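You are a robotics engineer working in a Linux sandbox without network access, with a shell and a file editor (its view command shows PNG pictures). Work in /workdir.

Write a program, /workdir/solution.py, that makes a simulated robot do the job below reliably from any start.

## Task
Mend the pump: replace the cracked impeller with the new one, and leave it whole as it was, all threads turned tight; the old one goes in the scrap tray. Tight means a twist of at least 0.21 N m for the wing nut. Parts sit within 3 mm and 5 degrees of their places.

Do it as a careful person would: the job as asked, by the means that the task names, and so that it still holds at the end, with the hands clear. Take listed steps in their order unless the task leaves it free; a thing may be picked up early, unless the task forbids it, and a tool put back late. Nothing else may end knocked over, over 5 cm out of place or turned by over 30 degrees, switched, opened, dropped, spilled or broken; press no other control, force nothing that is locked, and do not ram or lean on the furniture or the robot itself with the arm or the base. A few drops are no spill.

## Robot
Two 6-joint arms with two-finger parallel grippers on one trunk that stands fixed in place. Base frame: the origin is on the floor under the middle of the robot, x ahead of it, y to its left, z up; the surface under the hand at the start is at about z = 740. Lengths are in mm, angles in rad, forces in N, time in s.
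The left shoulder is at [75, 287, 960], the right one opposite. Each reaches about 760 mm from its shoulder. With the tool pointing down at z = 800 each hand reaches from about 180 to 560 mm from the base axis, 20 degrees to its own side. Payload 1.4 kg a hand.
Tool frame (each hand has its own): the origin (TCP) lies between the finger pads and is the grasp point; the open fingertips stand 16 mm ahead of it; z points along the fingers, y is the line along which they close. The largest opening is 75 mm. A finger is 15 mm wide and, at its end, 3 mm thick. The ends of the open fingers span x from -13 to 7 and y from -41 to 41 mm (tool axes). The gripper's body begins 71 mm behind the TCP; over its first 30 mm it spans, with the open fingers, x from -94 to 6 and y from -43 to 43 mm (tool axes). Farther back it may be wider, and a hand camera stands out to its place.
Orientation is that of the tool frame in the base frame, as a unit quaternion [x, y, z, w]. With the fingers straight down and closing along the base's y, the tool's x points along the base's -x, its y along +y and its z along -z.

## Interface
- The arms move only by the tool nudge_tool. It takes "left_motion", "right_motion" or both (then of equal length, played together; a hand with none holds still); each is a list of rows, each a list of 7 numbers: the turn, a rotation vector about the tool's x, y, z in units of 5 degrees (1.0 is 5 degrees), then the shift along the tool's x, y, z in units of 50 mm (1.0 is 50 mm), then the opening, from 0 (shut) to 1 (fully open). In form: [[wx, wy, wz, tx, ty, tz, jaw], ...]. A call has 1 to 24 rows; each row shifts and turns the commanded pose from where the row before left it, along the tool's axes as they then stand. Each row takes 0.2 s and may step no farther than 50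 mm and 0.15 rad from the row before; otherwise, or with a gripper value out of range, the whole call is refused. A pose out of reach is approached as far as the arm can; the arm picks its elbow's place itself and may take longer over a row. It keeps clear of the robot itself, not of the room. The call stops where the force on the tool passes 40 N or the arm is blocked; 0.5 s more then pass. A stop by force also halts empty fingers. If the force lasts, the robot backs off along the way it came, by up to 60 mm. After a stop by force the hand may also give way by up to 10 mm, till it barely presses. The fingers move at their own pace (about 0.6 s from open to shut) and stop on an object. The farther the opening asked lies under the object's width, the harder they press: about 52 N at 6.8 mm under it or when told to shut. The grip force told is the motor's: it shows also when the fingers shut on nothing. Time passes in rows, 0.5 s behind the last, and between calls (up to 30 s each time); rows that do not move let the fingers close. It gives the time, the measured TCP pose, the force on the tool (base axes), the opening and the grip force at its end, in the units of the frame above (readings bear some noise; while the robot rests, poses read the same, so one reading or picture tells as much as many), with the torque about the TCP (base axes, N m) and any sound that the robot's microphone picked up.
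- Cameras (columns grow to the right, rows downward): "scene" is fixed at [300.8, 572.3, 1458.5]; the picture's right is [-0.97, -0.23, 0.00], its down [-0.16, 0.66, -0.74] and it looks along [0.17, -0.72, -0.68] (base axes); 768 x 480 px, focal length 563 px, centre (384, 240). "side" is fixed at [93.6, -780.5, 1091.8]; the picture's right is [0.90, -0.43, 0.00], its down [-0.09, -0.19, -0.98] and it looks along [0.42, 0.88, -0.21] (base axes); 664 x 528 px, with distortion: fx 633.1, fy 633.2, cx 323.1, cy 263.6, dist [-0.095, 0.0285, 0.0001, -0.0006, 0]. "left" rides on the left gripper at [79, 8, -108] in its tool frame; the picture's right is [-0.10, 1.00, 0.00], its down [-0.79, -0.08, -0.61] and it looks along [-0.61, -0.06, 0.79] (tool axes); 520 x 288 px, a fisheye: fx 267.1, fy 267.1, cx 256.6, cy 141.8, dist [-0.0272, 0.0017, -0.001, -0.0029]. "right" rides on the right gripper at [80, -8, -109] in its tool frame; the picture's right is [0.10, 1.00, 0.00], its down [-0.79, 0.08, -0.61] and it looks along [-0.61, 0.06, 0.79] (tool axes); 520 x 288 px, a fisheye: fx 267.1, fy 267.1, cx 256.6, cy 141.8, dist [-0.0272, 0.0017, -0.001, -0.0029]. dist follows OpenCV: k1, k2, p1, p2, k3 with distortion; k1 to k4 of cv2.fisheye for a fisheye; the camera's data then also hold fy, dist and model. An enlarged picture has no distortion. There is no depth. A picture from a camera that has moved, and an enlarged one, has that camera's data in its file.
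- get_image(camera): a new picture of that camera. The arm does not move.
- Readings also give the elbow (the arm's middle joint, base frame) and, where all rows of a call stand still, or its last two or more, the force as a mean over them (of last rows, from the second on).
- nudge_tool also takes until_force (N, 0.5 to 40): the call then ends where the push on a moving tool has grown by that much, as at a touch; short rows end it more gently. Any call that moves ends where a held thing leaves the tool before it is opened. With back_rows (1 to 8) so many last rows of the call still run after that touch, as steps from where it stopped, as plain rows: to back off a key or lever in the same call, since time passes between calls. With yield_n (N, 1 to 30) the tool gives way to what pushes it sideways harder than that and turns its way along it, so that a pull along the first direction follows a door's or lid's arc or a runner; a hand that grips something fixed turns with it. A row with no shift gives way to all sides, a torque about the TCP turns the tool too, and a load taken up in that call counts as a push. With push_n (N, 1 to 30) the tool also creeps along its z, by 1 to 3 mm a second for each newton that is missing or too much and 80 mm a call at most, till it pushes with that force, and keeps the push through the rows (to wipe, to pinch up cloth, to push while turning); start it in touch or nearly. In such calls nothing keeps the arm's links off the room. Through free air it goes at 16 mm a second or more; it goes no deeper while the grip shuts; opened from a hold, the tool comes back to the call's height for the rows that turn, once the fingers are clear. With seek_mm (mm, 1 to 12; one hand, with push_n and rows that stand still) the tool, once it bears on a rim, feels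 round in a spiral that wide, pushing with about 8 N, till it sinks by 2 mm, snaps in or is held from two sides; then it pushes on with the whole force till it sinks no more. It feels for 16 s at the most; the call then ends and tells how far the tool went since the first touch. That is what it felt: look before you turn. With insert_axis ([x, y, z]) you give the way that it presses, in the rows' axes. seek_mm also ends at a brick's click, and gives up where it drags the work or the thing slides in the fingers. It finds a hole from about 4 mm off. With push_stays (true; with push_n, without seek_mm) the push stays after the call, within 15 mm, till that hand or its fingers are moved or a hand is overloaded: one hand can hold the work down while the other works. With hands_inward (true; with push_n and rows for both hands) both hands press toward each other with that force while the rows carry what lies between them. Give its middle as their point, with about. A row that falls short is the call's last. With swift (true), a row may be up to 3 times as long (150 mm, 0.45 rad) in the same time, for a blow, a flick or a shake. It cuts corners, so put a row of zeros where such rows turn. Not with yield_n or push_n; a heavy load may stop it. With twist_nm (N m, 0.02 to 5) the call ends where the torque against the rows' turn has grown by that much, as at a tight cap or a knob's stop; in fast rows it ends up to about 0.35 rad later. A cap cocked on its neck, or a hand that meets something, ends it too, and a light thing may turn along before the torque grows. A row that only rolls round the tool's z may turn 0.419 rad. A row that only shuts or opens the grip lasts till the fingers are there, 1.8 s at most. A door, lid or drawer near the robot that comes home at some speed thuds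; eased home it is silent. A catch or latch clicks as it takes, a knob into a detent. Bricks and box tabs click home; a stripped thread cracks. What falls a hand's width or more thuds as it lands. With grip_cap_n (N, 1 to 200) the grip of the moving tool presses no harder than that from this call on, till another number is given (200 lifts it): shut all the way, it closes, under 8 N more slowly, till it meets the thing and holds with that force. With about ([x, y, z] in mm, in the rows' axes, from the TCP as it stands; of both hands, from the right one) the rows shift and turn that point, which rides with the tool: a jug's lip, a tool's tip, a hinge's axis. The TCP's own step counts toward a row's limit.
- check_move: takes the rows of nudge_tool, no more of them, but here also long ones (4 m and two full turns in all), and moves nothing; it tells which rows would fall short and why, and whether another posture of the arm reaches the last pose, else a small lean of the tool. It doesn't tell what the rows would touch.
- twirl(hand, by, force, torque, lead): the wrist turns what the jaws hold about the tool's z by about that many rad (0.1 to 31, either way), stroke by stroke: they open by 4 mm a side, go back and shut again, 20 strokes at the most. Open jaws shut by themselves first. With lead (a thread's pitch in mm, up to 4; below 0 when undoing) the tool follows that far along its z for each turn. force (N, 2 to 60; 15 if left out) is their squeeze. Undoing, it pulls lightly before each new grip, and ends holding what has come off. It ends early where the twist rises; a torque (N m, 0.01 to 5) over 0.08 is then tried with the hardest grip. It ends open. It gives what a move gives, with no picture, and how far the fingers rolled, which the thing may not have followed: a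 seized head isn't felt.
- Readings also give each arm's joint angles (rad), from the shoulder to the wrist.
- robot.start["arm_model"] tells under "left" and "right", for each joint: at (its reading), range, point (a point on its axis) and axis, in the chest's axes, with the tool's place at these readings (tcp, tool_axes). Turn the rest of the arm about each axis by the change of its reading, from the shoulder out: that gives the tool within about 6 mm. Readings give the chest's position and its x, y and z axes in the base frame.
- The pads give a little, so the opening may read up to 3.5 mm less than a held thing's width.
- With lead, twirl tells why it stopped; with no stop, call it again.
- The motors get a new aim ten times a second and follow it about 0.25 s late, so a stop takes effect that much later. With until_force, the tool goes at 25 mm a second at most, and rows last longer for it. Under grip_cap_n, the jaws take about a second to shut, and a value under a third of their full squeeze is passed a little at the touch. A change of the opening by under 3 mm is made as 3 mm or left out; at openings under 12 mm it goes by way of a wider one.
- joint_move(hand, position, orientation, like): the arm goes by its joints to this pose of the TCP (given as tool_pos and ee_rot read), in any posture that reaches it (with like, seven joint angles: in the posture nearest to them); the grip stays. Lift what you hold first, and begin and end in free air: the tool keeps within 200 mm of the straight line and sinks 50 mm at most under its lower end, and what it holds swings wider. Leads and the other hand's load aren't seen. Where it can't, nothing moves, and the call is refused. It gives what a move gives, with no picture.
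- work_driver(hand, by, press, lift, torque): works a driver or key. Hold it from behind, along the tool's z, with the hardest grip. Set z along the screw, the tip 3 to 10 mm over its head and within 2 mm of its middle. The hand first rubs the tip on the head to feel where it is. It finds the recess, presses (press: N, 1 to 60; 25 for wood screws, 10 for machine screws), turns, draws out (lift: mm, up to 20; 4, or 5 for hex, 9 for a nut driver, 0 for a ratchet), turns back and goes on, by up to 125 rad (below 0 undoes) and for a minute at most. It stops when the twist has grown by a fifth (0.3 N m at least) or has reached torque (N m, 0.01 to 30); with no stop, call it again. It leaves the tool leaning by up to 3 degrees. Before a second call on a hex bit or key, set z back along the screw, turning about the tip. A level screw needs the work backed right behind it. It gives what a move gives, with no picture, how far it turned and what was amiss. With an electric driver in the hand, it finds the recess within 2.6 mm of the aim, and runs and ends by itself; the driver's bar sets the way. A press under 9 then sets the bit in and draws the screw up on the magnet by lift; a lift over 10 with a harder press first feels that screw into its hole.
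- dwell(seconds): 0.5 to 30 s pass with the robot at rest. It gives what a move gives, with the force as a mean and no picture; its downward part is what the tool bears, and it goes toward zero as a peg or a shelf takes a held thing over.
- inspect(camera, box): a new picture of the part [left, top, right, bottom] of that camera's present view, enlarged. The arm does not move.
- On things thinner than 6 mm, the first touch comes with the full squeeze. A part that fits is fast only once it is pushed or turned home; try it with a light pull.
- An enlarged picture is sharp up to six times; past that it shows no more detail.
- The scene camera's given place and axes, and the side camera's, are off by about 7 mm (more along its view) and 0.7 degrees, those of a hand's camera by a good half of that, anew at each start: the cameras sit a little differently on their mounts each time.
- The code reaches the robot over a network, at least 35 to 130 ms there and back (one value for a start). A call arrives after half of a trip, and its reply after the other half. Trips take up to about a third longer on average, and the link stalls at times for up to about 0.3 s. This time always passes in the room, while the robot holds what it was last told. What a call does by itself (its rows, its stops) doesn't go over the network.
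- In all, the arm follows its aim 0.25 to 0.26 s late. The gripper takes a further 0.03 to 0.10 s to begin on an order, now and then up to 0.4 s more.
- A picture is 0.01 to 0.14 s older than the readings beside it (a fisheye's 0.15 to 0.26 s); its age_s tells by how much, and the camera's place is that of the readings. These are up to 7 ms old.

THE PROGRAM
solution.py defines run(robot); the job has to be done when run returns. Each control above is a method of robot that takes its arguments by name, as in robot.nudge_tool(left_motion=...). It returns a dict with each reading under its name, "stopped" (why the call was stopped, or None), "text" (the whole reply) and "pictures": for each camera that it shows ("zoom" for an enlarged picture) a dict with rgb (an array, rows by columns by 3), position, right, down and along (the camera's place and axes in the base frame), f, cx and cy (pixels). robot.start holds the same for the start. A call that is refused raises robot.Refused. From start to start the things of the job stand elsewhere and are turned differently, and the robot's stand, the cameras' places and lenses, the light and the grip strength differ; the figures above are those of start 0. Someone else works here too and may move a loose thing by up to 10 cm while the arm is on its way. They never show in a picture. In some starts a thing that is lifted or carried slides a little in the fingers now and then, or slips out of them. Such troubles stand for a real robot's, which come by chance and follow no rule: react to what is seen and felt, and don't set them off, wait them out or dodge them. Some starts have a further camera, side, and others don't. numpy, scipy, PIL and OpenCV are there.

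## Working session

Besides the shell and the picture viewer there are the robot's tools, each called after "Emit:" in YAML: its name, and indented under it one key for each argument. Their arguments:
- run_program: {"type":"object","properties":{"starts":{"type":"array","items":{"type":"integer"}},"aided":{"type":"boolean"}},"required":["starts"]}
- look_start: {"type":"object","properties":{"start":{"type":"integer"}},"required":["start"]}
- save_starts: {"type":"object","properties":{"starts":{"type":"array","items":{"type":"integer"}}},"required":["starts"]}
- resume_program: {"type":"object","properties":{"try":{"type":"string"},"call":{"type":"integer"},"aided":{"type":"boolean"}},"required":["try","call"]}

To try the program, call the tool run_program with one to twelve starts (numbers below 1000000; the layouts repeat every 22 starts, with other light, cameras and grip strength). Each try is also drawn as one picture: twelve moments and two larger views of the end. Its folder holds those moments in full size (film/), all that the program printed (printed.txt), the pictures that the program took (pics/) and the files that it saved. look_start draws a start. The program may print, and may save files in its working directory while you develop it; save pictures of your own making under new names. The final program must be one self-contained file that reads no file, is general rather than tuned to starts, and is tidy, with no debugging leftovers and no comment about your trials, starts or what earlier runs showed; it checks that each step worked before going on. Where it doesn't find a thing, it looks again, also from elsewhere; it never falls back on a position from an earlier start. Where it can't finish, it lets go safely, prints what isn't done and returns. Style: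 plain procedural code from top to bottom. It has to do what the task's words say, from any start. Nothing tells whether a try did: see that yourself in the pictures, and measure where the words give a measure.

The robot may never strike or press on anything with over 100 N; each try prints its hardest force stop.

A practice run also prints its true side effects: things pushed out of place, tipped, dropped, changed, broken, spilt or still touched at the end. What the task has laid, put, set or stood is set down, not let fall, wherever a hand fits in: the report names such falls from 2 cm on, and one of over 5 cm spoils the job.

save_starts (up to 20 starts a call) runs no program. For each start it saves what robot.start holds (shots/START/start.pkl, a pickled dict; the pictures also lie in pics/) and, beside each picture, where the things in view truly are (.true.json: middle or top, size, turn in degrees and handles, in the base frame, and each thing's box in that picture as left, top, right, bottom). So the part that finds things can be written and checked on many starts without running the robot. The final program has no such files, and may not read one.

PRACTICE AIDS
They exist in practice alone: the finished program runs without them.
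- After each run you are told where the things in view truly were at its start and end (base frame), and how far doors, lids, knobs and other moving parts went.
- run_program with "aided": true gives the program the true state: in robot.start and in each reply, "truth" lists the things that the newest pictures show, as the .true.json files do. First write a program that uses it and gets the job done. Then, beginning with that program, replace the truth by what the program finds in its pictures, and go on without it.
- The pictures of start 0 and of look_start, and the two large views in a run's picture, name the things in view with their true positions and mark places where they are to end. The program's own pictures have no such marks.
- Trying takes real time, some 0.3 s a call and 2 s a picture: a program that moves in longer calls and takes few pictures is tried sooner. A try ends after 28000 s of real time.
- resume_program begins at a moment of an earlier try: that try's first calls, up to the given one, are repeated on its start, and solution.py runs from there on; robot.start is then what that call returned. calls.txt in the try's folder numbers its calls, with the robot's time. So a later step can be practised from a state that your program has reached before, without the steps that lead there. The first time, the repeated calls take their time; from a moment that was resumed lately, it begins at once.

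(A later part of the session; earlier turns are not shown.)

```bash
cd /workdir; cat src/i_job.py; cat dev/harness.py dev/common_x.py dev/x_short.py
```

```text
# ---------------------------------------------------------------- moving parts about


def stance(hand):
    """The held part's pose on the mat with the tool heading along x: upright, or as nearly so as the hand can lean."""
    grip = inv(ARM[hand]['grasp'])
    pose = at(yaw=-yaw_of(grip))
    along = (pose @ grip)[:3, 2]
    lean = np.arctan2(along[0], -along[2])
    pose = frame(turn([0, lean - np.clip(lean, -0.63, 0.7), 0])) @ pose
    return at(z=MAT - apply(pose, edge_points(PARTS[ARM[hand]['holds']]['solids'], 1))[:, 2].min()) @ pose


def free_places(hand):
    """Poses in which the held part would stand wholly on the bare mat: the near, roomy and handy ones first."""
    stood, free = stance(hand), ndimage.distance_transform_edt(JOB['bare']) * CELL
    for other, pose in PLACE.items():
        free = np.minimum(free, np.linalg.norm(GRID - pose[:2, 3], axis=2) - PARTS[other]['radius'] - 15)
    below = np.insert(GRID[::2, ::2].reshape(-1, 2), 2, MAT - 1, axis=1)
    footprint = below[hidden(placed(PARTS[ARM[hand]['holds']]['solids'], stood), np.array([0, 0, 5000]), below, -3)]
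    here, found = held_pose(hand)[:2, 3], []
    for place, swing in product(GRID[::5, ::5][free[::5, ::5] > 15], (0, 60, -60, 120, -120)):
        pose = at(*place, 0, heading_to(hand, at(*place)) + swing)
        margin = ndimage.map_coordinates(free, (apply(pose, footprint)[:, :2] - GRID[0, 0]).T / CELL, order=0).min()
        if margin > 3:
            way = np.linalg.norm(place - here) + 0.5 * np.linalg.norm(place - shoulder(hand))
            found.append((way + 2 * abs(swing) - 8 * min(margin, 20), pose @ stood))
    return [pose for _, pose in sorted(found, key=lambda entry: entry[0])]


def parking(hand, helper=None):
    """A pose on the bare mat for the held part, within easy reach of the hand and of the helper, if any."""
    name, grip = ARM[hand]['holds'], inv(ARM[hand]['grasp'])
    obstacles = all_but(name)
    for helpers, wanted, pose in product(([helper], []) if helper else ([],), (0.15, 0.06, 0.0), free_places(hand)):
        tools = [(hand, pose @ grip)] + [(one, at(*pose[:2, 3], MAT) @ grip_on(name, heading_to(one, pose), 15)) for one in helpers]
        if all(ease(one, tool, name, obstacles) > wanted for one, tool in tools):
            return pose
    raise Trouble('there is no free place for the %s' % name)


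def park(hand, helper=None):
    """Set the held part down on the mat. One that is held aslant tips on to its foot as the fingers open."""
    name = ARM[hand]['holds']
    travel(hand, at(z=30) @ parking(hand, helper) @ inv(ARM[hand]['grasp']))
    examine(hand)
    pose = parking(hand, helper)
    if np.linalg.norm(offset(at(z=30) @ pose, held_pose(hand)) * [1, 1, 1, 50, 50, 50]) > 15:
        travel(hand, at(z=30) @ pose @ inv(ARM[hand]['grasp']))
    try:
        set_down(hand, pose)
    except Trouble:
        JOB['bare'] &= np.linalg.norm(GRID - pose[:2, 3], axis=2) > 10
        raise
    if not standing(name):
        PLACE[name] = at(*PLACE[name][:2, 3], MAT, yaw_of(PLACE[name]))
    if not spot(hand, name):
        raise Trouble('the %s does not stand where it was put' % name)


def pick_up(name, hand, grip):
    """Take a part, off its shaft or studs if it is on them. Gives the hand."""
    reach_for(hand, name, grip)
    engaged = on_pump(name) and tilt_of(PLACE[name]) < 12
    pinch(hand, name)
    hold(hand, name)
    if engaged and not pull_off(hand):
        raise Trouble('the %s does not come off' % name)
    return hand


def put_aside(name, helper=None):
    """Take a part as it lies and stand it on the mat."""
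    way = best_way(name, [PLACE[name]]) or rescue_way(name)
    if way is None:
        raise Trouble('the %s is out of reach' % name)
    park(pick_up(name, *way), helper)


def fetch(name, targets):
    """Pick up a part so that it can be brought to one of the targets; where no hand can do both, by way of the mat."""
    for _ in range(3):
        way = best_way(name, targets)
        if way:
            return pick_up(name, *way)
        put_aside(name, nearest_hand(targets[0][:3, 3]))
    raise Trouble('the %s cannot be brought where it belongs' % name)


# ---------------------------------------------------------------- the wing nuts

PITCH = 1.0
TWIST = 0.35  # N m as the motors read it: well over what is asked, whatever their friction adds
SWING_GAP = 52  # an opening at which the turning fingers clear both the wings and the cover's boss
ON_STUD = (0.7, 0.7, 1.5, 0.01, 0.01, 0.08)


def at_nut(hand, name, angle):
    """The tool's pose on a nut at its present height, turned by angle from the arm's own heading."""
    seat = PARTS[name]['seat']
    return raised(seat, PLACE[name][2, 3]) @ grip_on(name, heading_to(hand, seat) + angle, 13)


def angle_at(hand, name, pose):
    return wrap(yaw_of(pose) - heading_to(hand, PARTS[name]['seat']))


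def come_to_nut(name):
    """Bring the open fingers round a nut on its stud. Gives the hand."""
    hand = nearest_hand(PARTS[name]['seat'][:3, 3])
    make_way(hand)
    travel(hand, at(z=45) @ at_nut(hand, name, 0), SWING_GAP)
    if not find_on_pump(hand, name):
        raise Trouble('the %s is not on its stud' % name)
    for height in (22, 8, 0):
        move(hand, at(z=height) @ at_nut(hand, name, 0), stride=8)
    return hand


def turn_to(hand, name, angle, press=0.0):
    """Turn the tool round a nut's stud, briskly if it has far to go."""
    start = angle_at(hand, name, tool_pose(hand))
    count = int(max(np.ceil(abs(angle - start) / 16), 2))
    follow(hand, [at_nut(hand, name, step) for step in np.linspace(start, angle, count + 1)[1:]], press=press, swift=count > 2)


def regrip(hand, name, way, behind=0):
    """Take a nut by its wing tips for a stroke (way 1 undoes it, -1 does it up); a grip from behind bears more twist."""
    jaws(hand, SWING_GAP, 1)
    for again in range(3):
        angle = wrap(angle_at(hand, name, PLACE[name]) + way * 10, 180) - way * (10 + behind)
        if again and abs(angle - angle_at(hand, name, tool_pose(hand))) < 3:
            break
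        turn_to(hand, name, angle)
        if np.linalg.norm(offset(at_nut(hand, name, angle), tool_pose(hand))[:2]) > 12:
            raise Trouble('a finger is caught on the %s' % name)
        if not spot(hand, name, ON_STUD) and not find_on_pump(hand, name):
            raise Trouble('the %s is not on its stud' % name)
    for _ in range(3):
        if np.linalg.norm(offset(at_nut(hand, name, angle), tool_pose(hand))[:3]) > 2.5:
            move(hand, at_nut(hand, name, angle), stride=4)
    pinch(hand, name)
    return angle


def stroke(hand, name, angle, end, press=0.0):
    """Turn the pinched nut from angle to end."""
    PLACE[name] = bump(PLACE[name], np.r_[0, 0, PITCH * (end - angle) / 360, 0, 0, np.radians(end - angle)])
    turn_to(hand, name, end, press)
    return end


def unscrew(name):
    """Undo a nut and lift it off. Gives the hand that holds it."""
    hand = come_to_nut(name)
    free_at = PARTS[name]['seat'][2, 3] + PARTS[name]['rests_at']
    for count in range(24):
        angle = regrip(hand, name, 1, 0 if count else 6)
        if not count:
            angle = stroke(hand, name, angle, min(angle + 25, 90))
        elif PLACE[name][2, 3] > free_at - 0.4 or count > 14:
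            angle = stroke(hand, name, angle, 0)
            hold(hand, name)
            before = held_pose(hand)
            if pull_off(hand):
                return hand
            PLACE[release(hand)] = before
        stroke(hand, name, angle, 90)
    raise Trouble('the %s does not come off' % name)


def tighten(hand, name, angle):
    """Turn the pinched nut on in small steps, feeling the twist. Tells whether it is tight before the stroke ends."""
    arm = ARM[hand]
    gap, twists = arm['gap'], [0.0, 0.0]
    while angle > -92 and np.mean(twists[-2:]) < TWIST and abs(arm['gap'] - gap) < 1.3 and twists[-1] > max(twists) - 0.15:
        angle = stroke(hand, name, angle, max(angle - (12 if max(twists[-2:]) < 0.12 else 3), -92))
        twists.append(arm['torque'][2] + np.cross(tool_pose(hand)[:3, 3] - PLACE[name][:3, 3], arm['force'])[2] / 1000)
    play(hand, [aim_for(hand, arm['q'])] * 2)
    return np.mean(twists[-2:]) >= TWIST


def do_up(name):
    """Run a nut down its stud and turn it tight."""
    hand, seat, tight = come_to_nut(name), PARTS[name]['seat'][2, 3], False
    for _ in range(28):
        near = PLACE[name][2, 3] < seat + 1.1
        angle = regrip(hand, name, -1, 7 if near else 0)
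        if near or PLACE[name][2, 3] < seat + 1.1:
            tight = tighten(hand, name, angle)
        else:
            stroke(hand, name, angle, -90, 3 if PLACE[name][2, 3] > seat + PARTS[name]['rests_at'] - 0.8 else 0)
        if tight:
            break
    jaws(hand, SWING_GAP, 1)
    turn_to(hand, name, 0)
    move(hand, at(z=25) @ tool_pose(hand), stride=12)
    if not (tight and find_on_pump(hand, name) and PLACE[name][2, 3] < seat + 2):
        raise Trouble('the %s is not tight on the cover' % name)


# ---------------------------------------------------------------- the job


def take_off(name):
    """Take a nut or the cover off the pump and stand it on the mat."""
    if name in NUTS and on_pump(name):
        park(unscrew(name))
    elif not standing(name):
        put_aside(name)


def in_tray(name):
    x, y, z = apply(inv(PLACE['tray']) @ PLACE[name], [0, 0, PARTS[name]['height'] / 2])
    return abs(x) < 32 and abs(y) < 42 and z < 38


def scrap(name):
    """Stand a part in the tray."""
    if not in_tray(name):
        hand = fetch(name, [PLACE['tray'] @ at(z=4, yaw=yaw) for yaw in range(0, 360, 30)])
        target = best_target(hand, [PLACE['tray'] @ at(z=4, yaw=yaw) for yaw in range(0, 360, 30)])
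        turned = inv(PLACE['tray']) @ target
        travel(hand, at(z=60) @ target @ inv(ARM[hand]['grasp']))
        if not spot(hand, 'tray'):
            raise Trouble('the tray is not where it was')
        examine(hand)
        set_down(hand, PLACE['tray'] @ turned)
        if not (spot(hand, name) and spot(hand, 'tray') and in_tray(name)):
            raise Trouble('the %s is not in the tray' % name)


def is_on(name):
    """Whether a part is as far down on its shaft or studs as it goes without being turned."""
    return on_pump(name) and PLACE[name][2, 3] < PARTS[name]['seat'][2, 3] + PARTS[name]['rests_at'] + 2.4 and tilt_of(PLACE[name]) < 6


def put_on(name):
    """Put a part on its shaft or studs."""
    if not is_on(name):
        seat = PARTS[name]['seat']
        seats = [seat @ at(yaw=yaw) for yaw in range(0, 360, 20)] if name in NUTS else alike(name, seat)
        hand = fetch(name, seats)
        seat = best_target(hand, seats)
        enter(hand, seat)
        let_go(hand)
        PLACE[name] = at(z=PARTS[name]['rests_at']) @ seat
        if not (spot(hand, name, (1, 1, 3, 0.02, 0.02, 0.05)) and is_on(name)):
            raise Trouble('the %s has not gone home' % name)


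def screw_on(name):
    put_on(name)
    do_up(name)


def free_hands():
    """Set down or leave in place whatever is held, and take the open hands up."""
    for hand in HANDS:
        arm = ARM[hand]
        arm['trim'] = np.zeros(6)
        if arm['holds'] and not over_seat(arm['holds'], held_pose(hand), -4):
            try:
                park(hand)
            except Trouble as trouble:
                print('Mishap: %s.' % trouble)
                if arm['holds']:
                    touch_down(hand)
        if arm['holds']:
            let_go(hand)
        elif tool_pose(hand)[2, 3] < 900:
            play(hand, [aim_for(hand, arm['q'])] * 2)
            jaws(hand, max(arm['gap'], 45), 1)
            move(hand, at(z=40) @ tool_pose(hand), stride=12)


def attempt(step, name):
    """Do a step; after a mishap, free the hands, see how things stand and try again."""
    for count in range(6):
        try:
            if count:
                free_hands()
                if count > 1:
                    survey()
                for sought in ['tray'] * (step is scrap) + [name]:
                    find(sought)
            return step(name)
        except (Trouble, JOB['robot'].Refused) as trouble:
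            print('Mishap: %s.' % trouble)
    raise Trouble('too many mishaps with the %s' % name)


STEPS = [(take_off, 'left nut', 'take off the left nut'), (take_off, 'right nut', 'take off the right nut'),
         (take_off, 'cover', 'lift off the cover'), (scrap, 'old impeller', 'put the old impeller in the tray'),
         (put_on, 'new impeller', 'fit the new impeller'), (put_on, 'cover', 'put the cover back'),
         (screw_on, 'left nut', 'tighten the left nut'), (screw_on, 'right nut', 'tighten the right nut')]


def run(robot):
    set_up(robot)
    PLACE.clear()
    PLACE.update({name: PARTS[name]['seat'] for name in (*NUTS, 'cover', 'old impeller')})
    done = 0
    try:
        for hand in HANDS:
            calibrate(hand)
        survey()
        for step, name, _ in STEPS:
            attempt(step, name)
            done += 1
    except Exception as trouble:
        print('Stopped: %s. Not done: %s.' % (trouble, ', '.join(words for _, _, words in STEPS[done:])))
    try:
        free_hands()
        for hand in HANDS:
            rest(hand)
    except (Trouble, robot.Refused) as trouble:
        print('The hands could not be taken back: %s.' % trouble)

# ======== dev harness
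import pickle, os, sys, time, builtins
np.set_printoptions(precision=2, suppress=True, linewidth=220)
DEV = dict(n=0, log=[], out=None, truth={}, t0=time.time())
def say(*a):
    if DEV['out'] is None: DEV['out'] = open('log.txt', 'w')
    builtins.print(f"#{DEV['n']}|{time.time()-DEV['t0']:.0f}s", *[round(float(x), 2) if isinstance(x, (float, np.floating)) else x for x in a], file=DEV['out'], flush=True)
def deg(x): return np.r_[x[:3], np.degrees(x[3:])]
def desc(T):
    return f"{T[:3,3].round(1)} yaw {yaw_of(T):.1f} tilt {min(tilt_of(T),180-tilt_of(T)):.1f}"
def take_truth(r):
    for t in r.get('truth') or []:
        if 'centre' in t or 'name' in t:
            key = t['name']
            DEV['truth'].setdefault(key, [])
    if r.get('truth'):
        DEV['last'] = r['truth']
class Spy:
    def __init__(self, robot):
        self.robot = robot; self.start = robot.start; self.Refused = robot.Refused; take_truth(robot.start)
    def __getattr__(self, name):
        def call(**k):
            r = getattr(self.robot, name)(**k); DEV['n'] += 1; DEV['reply'] = r; take_truth(r)
            if name not in ('get_image', 'inspect', 'check_move'):
                hs = [h for h in HANDS if h + '_motion' in k] or [k.get('hand', 'right')]; h = hs[0]
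                extra = [l for l in r['text'].split('\n') if l and not l.startswith(('time:', 'left_', 'right_', 'chest', 'left joints', 'right joints', 'stops so far'))]
                if DEV.get('verbose') or extra:
                    say('  ', name, h, len(k.get(h + '_motion', [])), {a: b for a, b in k.items() if 'motion' not in a} or '', 't', r['time'], r[h + '_tool_pos'], 'F', r[h + '_contact_force'], 'T', r[h + '_wrist_torque'], 'gap', r[h + '_finger_gap'], r[h + '_grip_force'], [e[:150] for e in extra] or '')
            return r
        return call
def keep(picture, tag=''):
    os.makedirs('k', exist_ok=True)
    p = {a: b for a, b in picture.items() if a != 'maps' and not isinstance(a, tuple)}
    p['rgb'] = cv2.imencode('.png', p['rgb'])[1]
    p.update(tag=tag, truth=DEV.get('last'), mount=ARM[p['of']]['mount'] if p.get('of') in ARM else None, place=dict(PLACE), stand=JOB['stand'], holds=ARM[p['of']]['holds'] if p.get('of') in ARM else None, grasp=ARM[p['of']].get('grasp') if p.get('of') in ARM else None)
    pickle.dump(p, open(f"k/{DEV['n']:04d}_{tag}.pkl", 'wb')); return picture
def checkpoint(name):
    st = dict(ARM=ARM, JOB={a: b for a, b in JOB.items() if a != 'robot'}, PLACE=PLACE, n=DEV['n'], start={a: b for a, b in JOB['robot'].start.items()})
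    pickle.dump(st, open(f'cp_{name}.pkl', 'wb')); say('checkpoint', name)
def restore(robot, path):
    st = pickle.load(open('/workdir/runs/' + path, 'rb'))
    ARM.update(st['ARM']); JOB.update(st['JOB']); PLACE.update(st['PLACE']); DEV['n'] = st['n']
    for h in HANDS: ARM[h].setdefault('load', 0.0); ARM[h].setdefault('trim', np.zeros(6))
    spy = Spy(robot); spy.start = st['start']; JOB['robot'] = spy; return spy
def truths(*names):
    return [(t['name'], t.get('centre'), {a: b for a, b in t.items() if a not in ('name', 'centre', 'box', 'box_px')}) for t in DEV.get('last', []) if any(n in t['name'] for n in names)]
def state(hand, tag=''):
    a = ARM[hand]; say(tag, desc(tool_pose(hand)), 'F', a['force'], 'T', a['torque'], 'gap', a['gap'], a['grip'])
def tr(*n): say([(t[0], t[1], t[2].get('yaw'), t[2].get('tilt'), t[2].get('foot_top_z')) for t in truths(*n)])
def spied(name, after, before=None):
    inner = globals()[name]
    def outer(*a, **k):
        if before: before(*a, **k)
        try: r = inner(*a, **k)
        except Trouble as e:
            if not getattr(e, 'told', 0): e.told = 1; say('!!', name, e); [state(h) for h in HANDS if h in [x for x in a if isinstance(x, str)]]
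            raise
        after(r, *a, **k); return r
    globals()[name] = outer
def true_of(name, pose):
    if not DEV.get('last'): return ''
    key = {'ld': 'cracked', 'ew': 'new', 'ov': 'cover', 'ef': 'nut', 'ig': 'nut', 'ra': 'tray'}[name[1:3]]
    for t in DEV['last']:
        if t['name'] == 'pump body' and 'centre' in t: DEV['pump'] = np.array(t['centre']) * [1, 1, 0]
    o = DEV.get('pump', np.zeros(3))
    c = [(np.array(t[1]) - o, t[2].get('yaw'), t[2].get('tilt'), t[2].get('foot_top_z')) for t in truths(key) if t[1]]
    return ('true', min(c, key=lambda x: np.hypot(*(x[0] - pose[:3, 3])[:2]))) if c else ''
def _fit(r, pictures, solids, pose, *a, **k): DEV['fit'] = r
spied('fit', _fit)
spied('snap', lambda r, h, w=None: DEV.setdefault('snaps', []).append((DEV['n'], r)))
def flush_snaps():
    n = DEV['n']
    for DEV['n'], p in DEV.pop('snaps', []): keep(p, 'z' if p.get('model') != 'fisheye' else 'w')
    DEV['n'] = n
spied('bearings', lambda r, ps, doubt, *a: (say('bearings', r, doubt, DEV['fit'][1], deg(offset(DEV['fit'][0], at(z=SEAT)))), flush_snaps()))
def _match(r, p, s, pose, *a): DEV.setdefault('m', []).append((round(float(r[1]), 2), desc(r[0]), deg(offset(r[0], pose)).round(1)))
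def _best(*a, end=''): m = DEV.pop('m', None) or [(0,)]; say(*a, len(m), *max(m, key=lambda x: x[0]), end)
spied('match', _match); spied('spot', lambda r, h, n, *a: _best('spot', n, r, end=true_of(n, PLACE[n])))
spied('examine', lambda r, h: _best('examine', r, ARM[h]['squash'], ARM[h]['gap'], end=true_of(ARM[h]['holds'], held_pose(h))))
spied('recognise', lambda r, p, part, poses, *a: (say('recognise r', part['radius'], poses[0][:2, 3].round(), r[1], desc(r[0])), flush_snaps()))
spied('plausible', lambda r, p, n, pose: say('plausible', n, r, np.median(warmth(p, project(p, apply(inv(p['pose']) @ pose, [b['middle'] for b in PARTS[n]['solids'] if b['filled']]))))))
def _anyhow(r, p, part, point, *a):
    r = sorted(r, key=lambda f: -f[0]); say('anyhow', point.round(), *[(round(float(m), 1), desc(q)) for m, q in r[:1]]); flush_snaps()
spied('recognise_anyhow', _anyhow)
spied('comb', lambda r, p, n, last: say('== comb', n, n in PLACE and desc(PLACE[n]), n in PLACE and true_of(n, PLACE[n])))
spied('rescue_way', lambda r, n: say('== rescue', n, r and r[0], r and desc(r[1]), r and desc(PLACE[n] @ r[1])))
spied('carry_to', lambda r, h, pose, *a: say('carry err', offset(held_pose(h), pose)[:3].round(1), 'trim', ARM[h]['trim'][:3].round(1)))
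spied('bear_to', lambda r, h, poses, press=0: say('bear', press, desc(held_pose(h)), 'F', ARM[h]['force'].round(), ARM[h]['gap']))
spied('miss_of', lambda r, *a: say('miss', r))
spied('pinch', lambda r, h, n: state(h, 'pinch ' + n) if 'nut' not in n or not on_pump(n) else 0)
spied('stroke', lambda r, h, n, y, e, *a: say('stroke', round(y), round(e), 'read', desc(tool_pose(h)), 'Tz', ARM[h]['torque'][2], 'F', ARM[h]['force'].round(), ARM[h]['gap'], ARM[h]['grip']))
spied('let_go', lambda r, h: state(h, 'let go'))
spied('travel', lambda r, h, goal, *a, **k: say('travel', h, desc(tool_pose(h)), 'err', offset(tool_pose(h), goal)[:3].round(1), ARM[h]['gap']))
spied('best_way', lambda r, n, *a: say('way', n, r and r[0], r and desc(r[1])))
spied('parking', lambda r, h, *a: say('parking', a, desc(r)))
spied('anchor', lambda r, p: say('anchor', desc(JOB['stand'])))
spied('enter', lambda r, h, *a: say('== entered', desc(held_pose(h))))
spied('calibrate', lambda r, h: say('mount', h, deg(offset(ARM[h]['mount'], ARM[h]['told_mount']))))
spied('survey', lambda r: (say('== survey', [(n, desc(PLACE[n]), true_of(n, PLACE[n])) for n in ('tray', 'new impeller') if n in PLACE]), cv2.imwrite(f"bare{DEV['n']}.png", JOB['bare'] * np.uint8(255)), checkpoint(f"s{DEV['n']}")))
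for _n in ('move', 'play', 'reach_for', 'regrip', 'come_to_nut', 'do_up', 'unscrew', 'park', 'fetch', 'set_down', 'find', 'find_pump', 'look'): spied(_n, lambda *a, **k: 0)
def _done(r, step, name): say('== done', step.__name__, name, 't', DEV['reply'].get('time')); checkpoint(f"{DEV['n']}")
spied('attempt', _done)
spied('free_hands', lambda r: 0, lambda: say('== free hands'))
def print(*a): say('== PRINT', *a); builtins.print(*a)
real_run = run
def run(robot):
    try: real_run(Spy(robot))
    except Exception:
        import traceback; say(traceback.format_exc()); raise
    finally: flush_snaps()
    say('== end', DEV['reply'].get('time'))
class Abort(Exception): pass
_fh = free_hands
def free_hands():
    DEV['mishaps'] = DEV.get('mishaps', 0) + 1
    if DEV['mishaps'] == 8: raise Abort()
    _fh()
_find = find
def find(name):
    try: _find(name)
    except Trouble as e:
        if 'nowhere' in str(e): say('== PRINT', e); raise Abort()
        raise
_run = run
def run(robot):
    try: _run(robot)
    except Abort: say('== aborted')
```

```bash
cd /workdir; cp -r src bak/src_044; awk 'length>128 {print FILENAME":"FNR": "length": "$0}' src/*.py; for f in src/*.py; do echo $f; head -c 40 $f | od -c | head -1; tail -c 10 $f | od -c | head -1; done; cat dev/sub.py
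```

```text
src/b_arm.py:75: 133:     kernel = effect * SPREAD ** 2 @ effect.T + LOCAL_SPREAD ** 2 * np.kron(near, np.ones((6, 6))) * (effect[:, :6] @ effect[:, :6].T)
src/b_arm.py:224: 133:         ways = (joints_for(hand, bump(pose, np.r_[0, 0, 0, -np.radians(lean) * axis]), angles[-1]) for lean in np.arange(0, 25, 0.7))
src/c_vis.py:15: 138:     """The convex body round these corners. Its outline and its creases may show; if it is filled, it hides things and is in their way."""
src/c_vis.py:19: 132:     edges = np.array([(face[k - 1], face[k - 2], i, other[k]) for i, (face, other) in enumerate(zip(hull.simplices, hull.neighbors))
src/c_vis.py:159: 137:     rates = np.stack([((project(picture, apply(back, points + 0.01 * axis)) - pixels) * normals).sum(1) / 0.01 for axis in np.eye(3)], 1)
src/c_vis.py:183: 138:                 found.append((edge_rates(picture, points, pixels, normals, pose[:3, 3]), *nearest_edges(picture, pixels, normals, reach)))
src/c_vis.py:235: 136:     rows, columns = (np.minimum((pixels + 0.5) * scale, size - 1).astype(int) for pixels, size in zip((rows, columns), blank.shape[1:]))
src/d_parts.py:51: 155:     walls = [solid(box(*half, 0, 25, *(s * np.array(place))), outlined=False) for s in (-1, 1) for half, place in (((1, 54), (48, 0)), ((44, 1), (0, 58)))]
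src/d_parts.py:66: 149:            warmth=(-0.4, 0.6), squashes=(), meets=850.3, wiggle=0, push=6, pull=8, stops=(0, 3, 6, 14), rests_at=6, topples=122, fitting_leans=LEANS)
src/d_parts.py:70: 151:              warmth=(-0.1, 9), squashes=(), meets=850.3, wiggle=1, push=6, pull=30, stops=(0, 6, 12, 18), rests_at=0, topples=102, fitting_leans=LEANS)
src/e_look.py:52: 143:             before, after = (hidden(shapes, eye, apply(picture['pose'], 400 * rays_of(picture, pixels + s * normals)), 0) for s in (-1.5, 1.5))
src/e_look.py:55: 132:             found.append((edge_rates(picture, points, pixels, normals, eye), *nearest_edges(picture, pixels, normals, reach, True)))
src/e_look.py:57: 145:         step, _ = robust_step(rates, distances, weights, reach, np.diag([3.0 ** -2] * 3 + [0.005 ** -2] * 3), offset(shift @ at(*eye), at(*eye)))
src/e_look.py:90: 141:     return 'seat' in PARTS[name] and np.linalg.norm(offset(pose, PARTS[name]['seat'])[:2]) < 8 and pose[2, 3] < PARTS[name]['meets'] + margin
src/e_look.py:138: 144:     fits = [fit([picture], solids, start, spread, others, expected=pose) for start in (pose, hunt(picture, solids, pose, spread, others, 1500))]
src/f_plan.py:8: 142:                      np.mgrid[40:101:15, -28:29:14, -128:-87:20].reshape(3, -1).T, *(ring(75, z, -56, count=20) for z in (-135, -170, -205))])
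src/f_plan.py:72: 140:     for heading, askew, slant, lower, back in product(part['headings'], (0, -12, 12, -24, 24), range(-104, 105, 8), (0, 3, 6), (7, 10, 13)):
src/f_plan.py:76: 136:             grips.append((max(abs(slant), 20) + abs(askew) * (name in NUTS) + 3 * back + 2 * abs(lower - 3) + 40 * abs(sideways), grip))
src/f_plan.py:113: 129:         if all(apply(pose, points)[:, 2].min() > MAT + 48 and clearance(apply(pose, points), obstacles) > 14 for pose in across):
src/h_find.py:40: 137:     return bare, ndimage.binary_erosion(shown & hull_of(bare | (heights > MAT)), iterations=2) & ~ndimage.binary_dilation(clear) & ~steps
src/h_find.py:58: 135:     return max((fit([picture], part['solids'], start, fine, others, (6, 4, 3, 3))[:2] for start in starts), key=lambda found: found[1])
src/h_find.py:62: 129:     """Points near which a picture shows edges that nothing known accounts for: the clearest and those near the last place first.
src/h_find.py:76: 132:         point = sight[np.argmin(hidden(others, eye, sight, -0.3 * part['radius']) | (sight[:, 2] < foot[2] + 0.3 * part['radius']))]
src/h_find.py:99: 149:     rotations += [rotation for rotation in Rotation.random(14 * part['symmetry'], random_state=0).as_matrix() if tilt_of(rotation) < part['topples']]
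src/h_find.py:144: 132:             if 'bare' not in JOB or ARM[hand]['sightings'] and np.linalg.norm(offset(pose, at(z=MAT))[[0, 1, 5]] * [1, 1, 100]) > 8:
src/h_find.py:155: 133:     """A pose, slid along the line of sight till the part rests on the ground if it is that near it, and upright if it all but is."""
src/h_find.py:173: 135:     return apart and rests and shown.mean() > 0.4 and part['warmth'][0] < np.median(warmth(picture, pixels[shown])) < part['warmth'][1]
src/i_job.py:38: 132:         tools = [(hand, pose @ grip)] + [(one, at(*pose[:2, 3], MAT) @ grip_on(name, heading_to(one, pose), 15)) for one in helpers]
src/i_job.py:237: 135:     return on_pump(name) and PLACE[name][2, 3] < PARTS[name]['seat'][2, 3] + PARTS[name]['rests_at'] + 2.4 and tilt_of(PLACE[name]) < 6
src/a_geo.py
0000000   f   r   o   m       c   o   n   t   e   x   t   l   i   b    
0000000   n       m   a   t   r   i   x  \n  \n
src/b_arm.py
0000000  \n   #       -   -   -   -   -   -   -   -   -   -   -   -   -
0000000   o   p   t   i   o   n   s   )  \n  \n
src/c_vis.py
0000000  \n   #       -   -   -   -   -   -   -   -   -   -   -   -   -
0000000   b   e   s   t   [   0   ]   )  \n  \n
src/d_parts.py
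0000000  \n   #       -   -   -   -   -   -   -   -   -   -   -   -   -
0000000   u   r   e   =   0   .   6   )   }  \n
src/e_look.py
0000000  \n   #       -   -   -   -   -   -   -   -   -   -   -   -   -
0000000   u   r   n       F   a   l   s   e  \n
src/f_plan.py
0000000  \n  \n   #       -   -   -   -   -   -   -   -   -   -   -   -
0000000   e   x   (   h   a   n   d   )   ]  \n
src/g_handle.py
0000000  \n  \n   #       -   -   -   -   -   -   -   -   -   -   -   -
0000000   t   u   r   n       T   r   u   e  \n
src/h_find.py
0000000  \n  \n   #       -   -   -   -   -   -   -   -   -   -   -   -
0000000   i   n   d   (   n   a   m   e   )  \n
src/i_job.py
0000000  \n  \n   #       -   -   -   -   -   -   -   -   -   -   -   -
0000000       t   r   o   u   b   l   e   )  \n
def sub(path, a, b):
    path='/workdir/'+path
    s=open(path).read(); assert s.count(a)==1,(path,a,s.count(a)); open(path,'w').write(s.replace(a,b))
def subdef(path, name, text):
    import re
    path='/workdir/'+path
    s=open(path).read(); m=re.search(r'^def '+name+r'\(.*?(?=^\S|\Z)',s,re.S|re.M); assert m,(path,name)
    tail=s[m.end():]; open(path,'w').write(s[:m.start()]+text.strip('\n')+('\n\n\n' if tail else '\n')+tail if text else s[:m.start()]+tail)
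```

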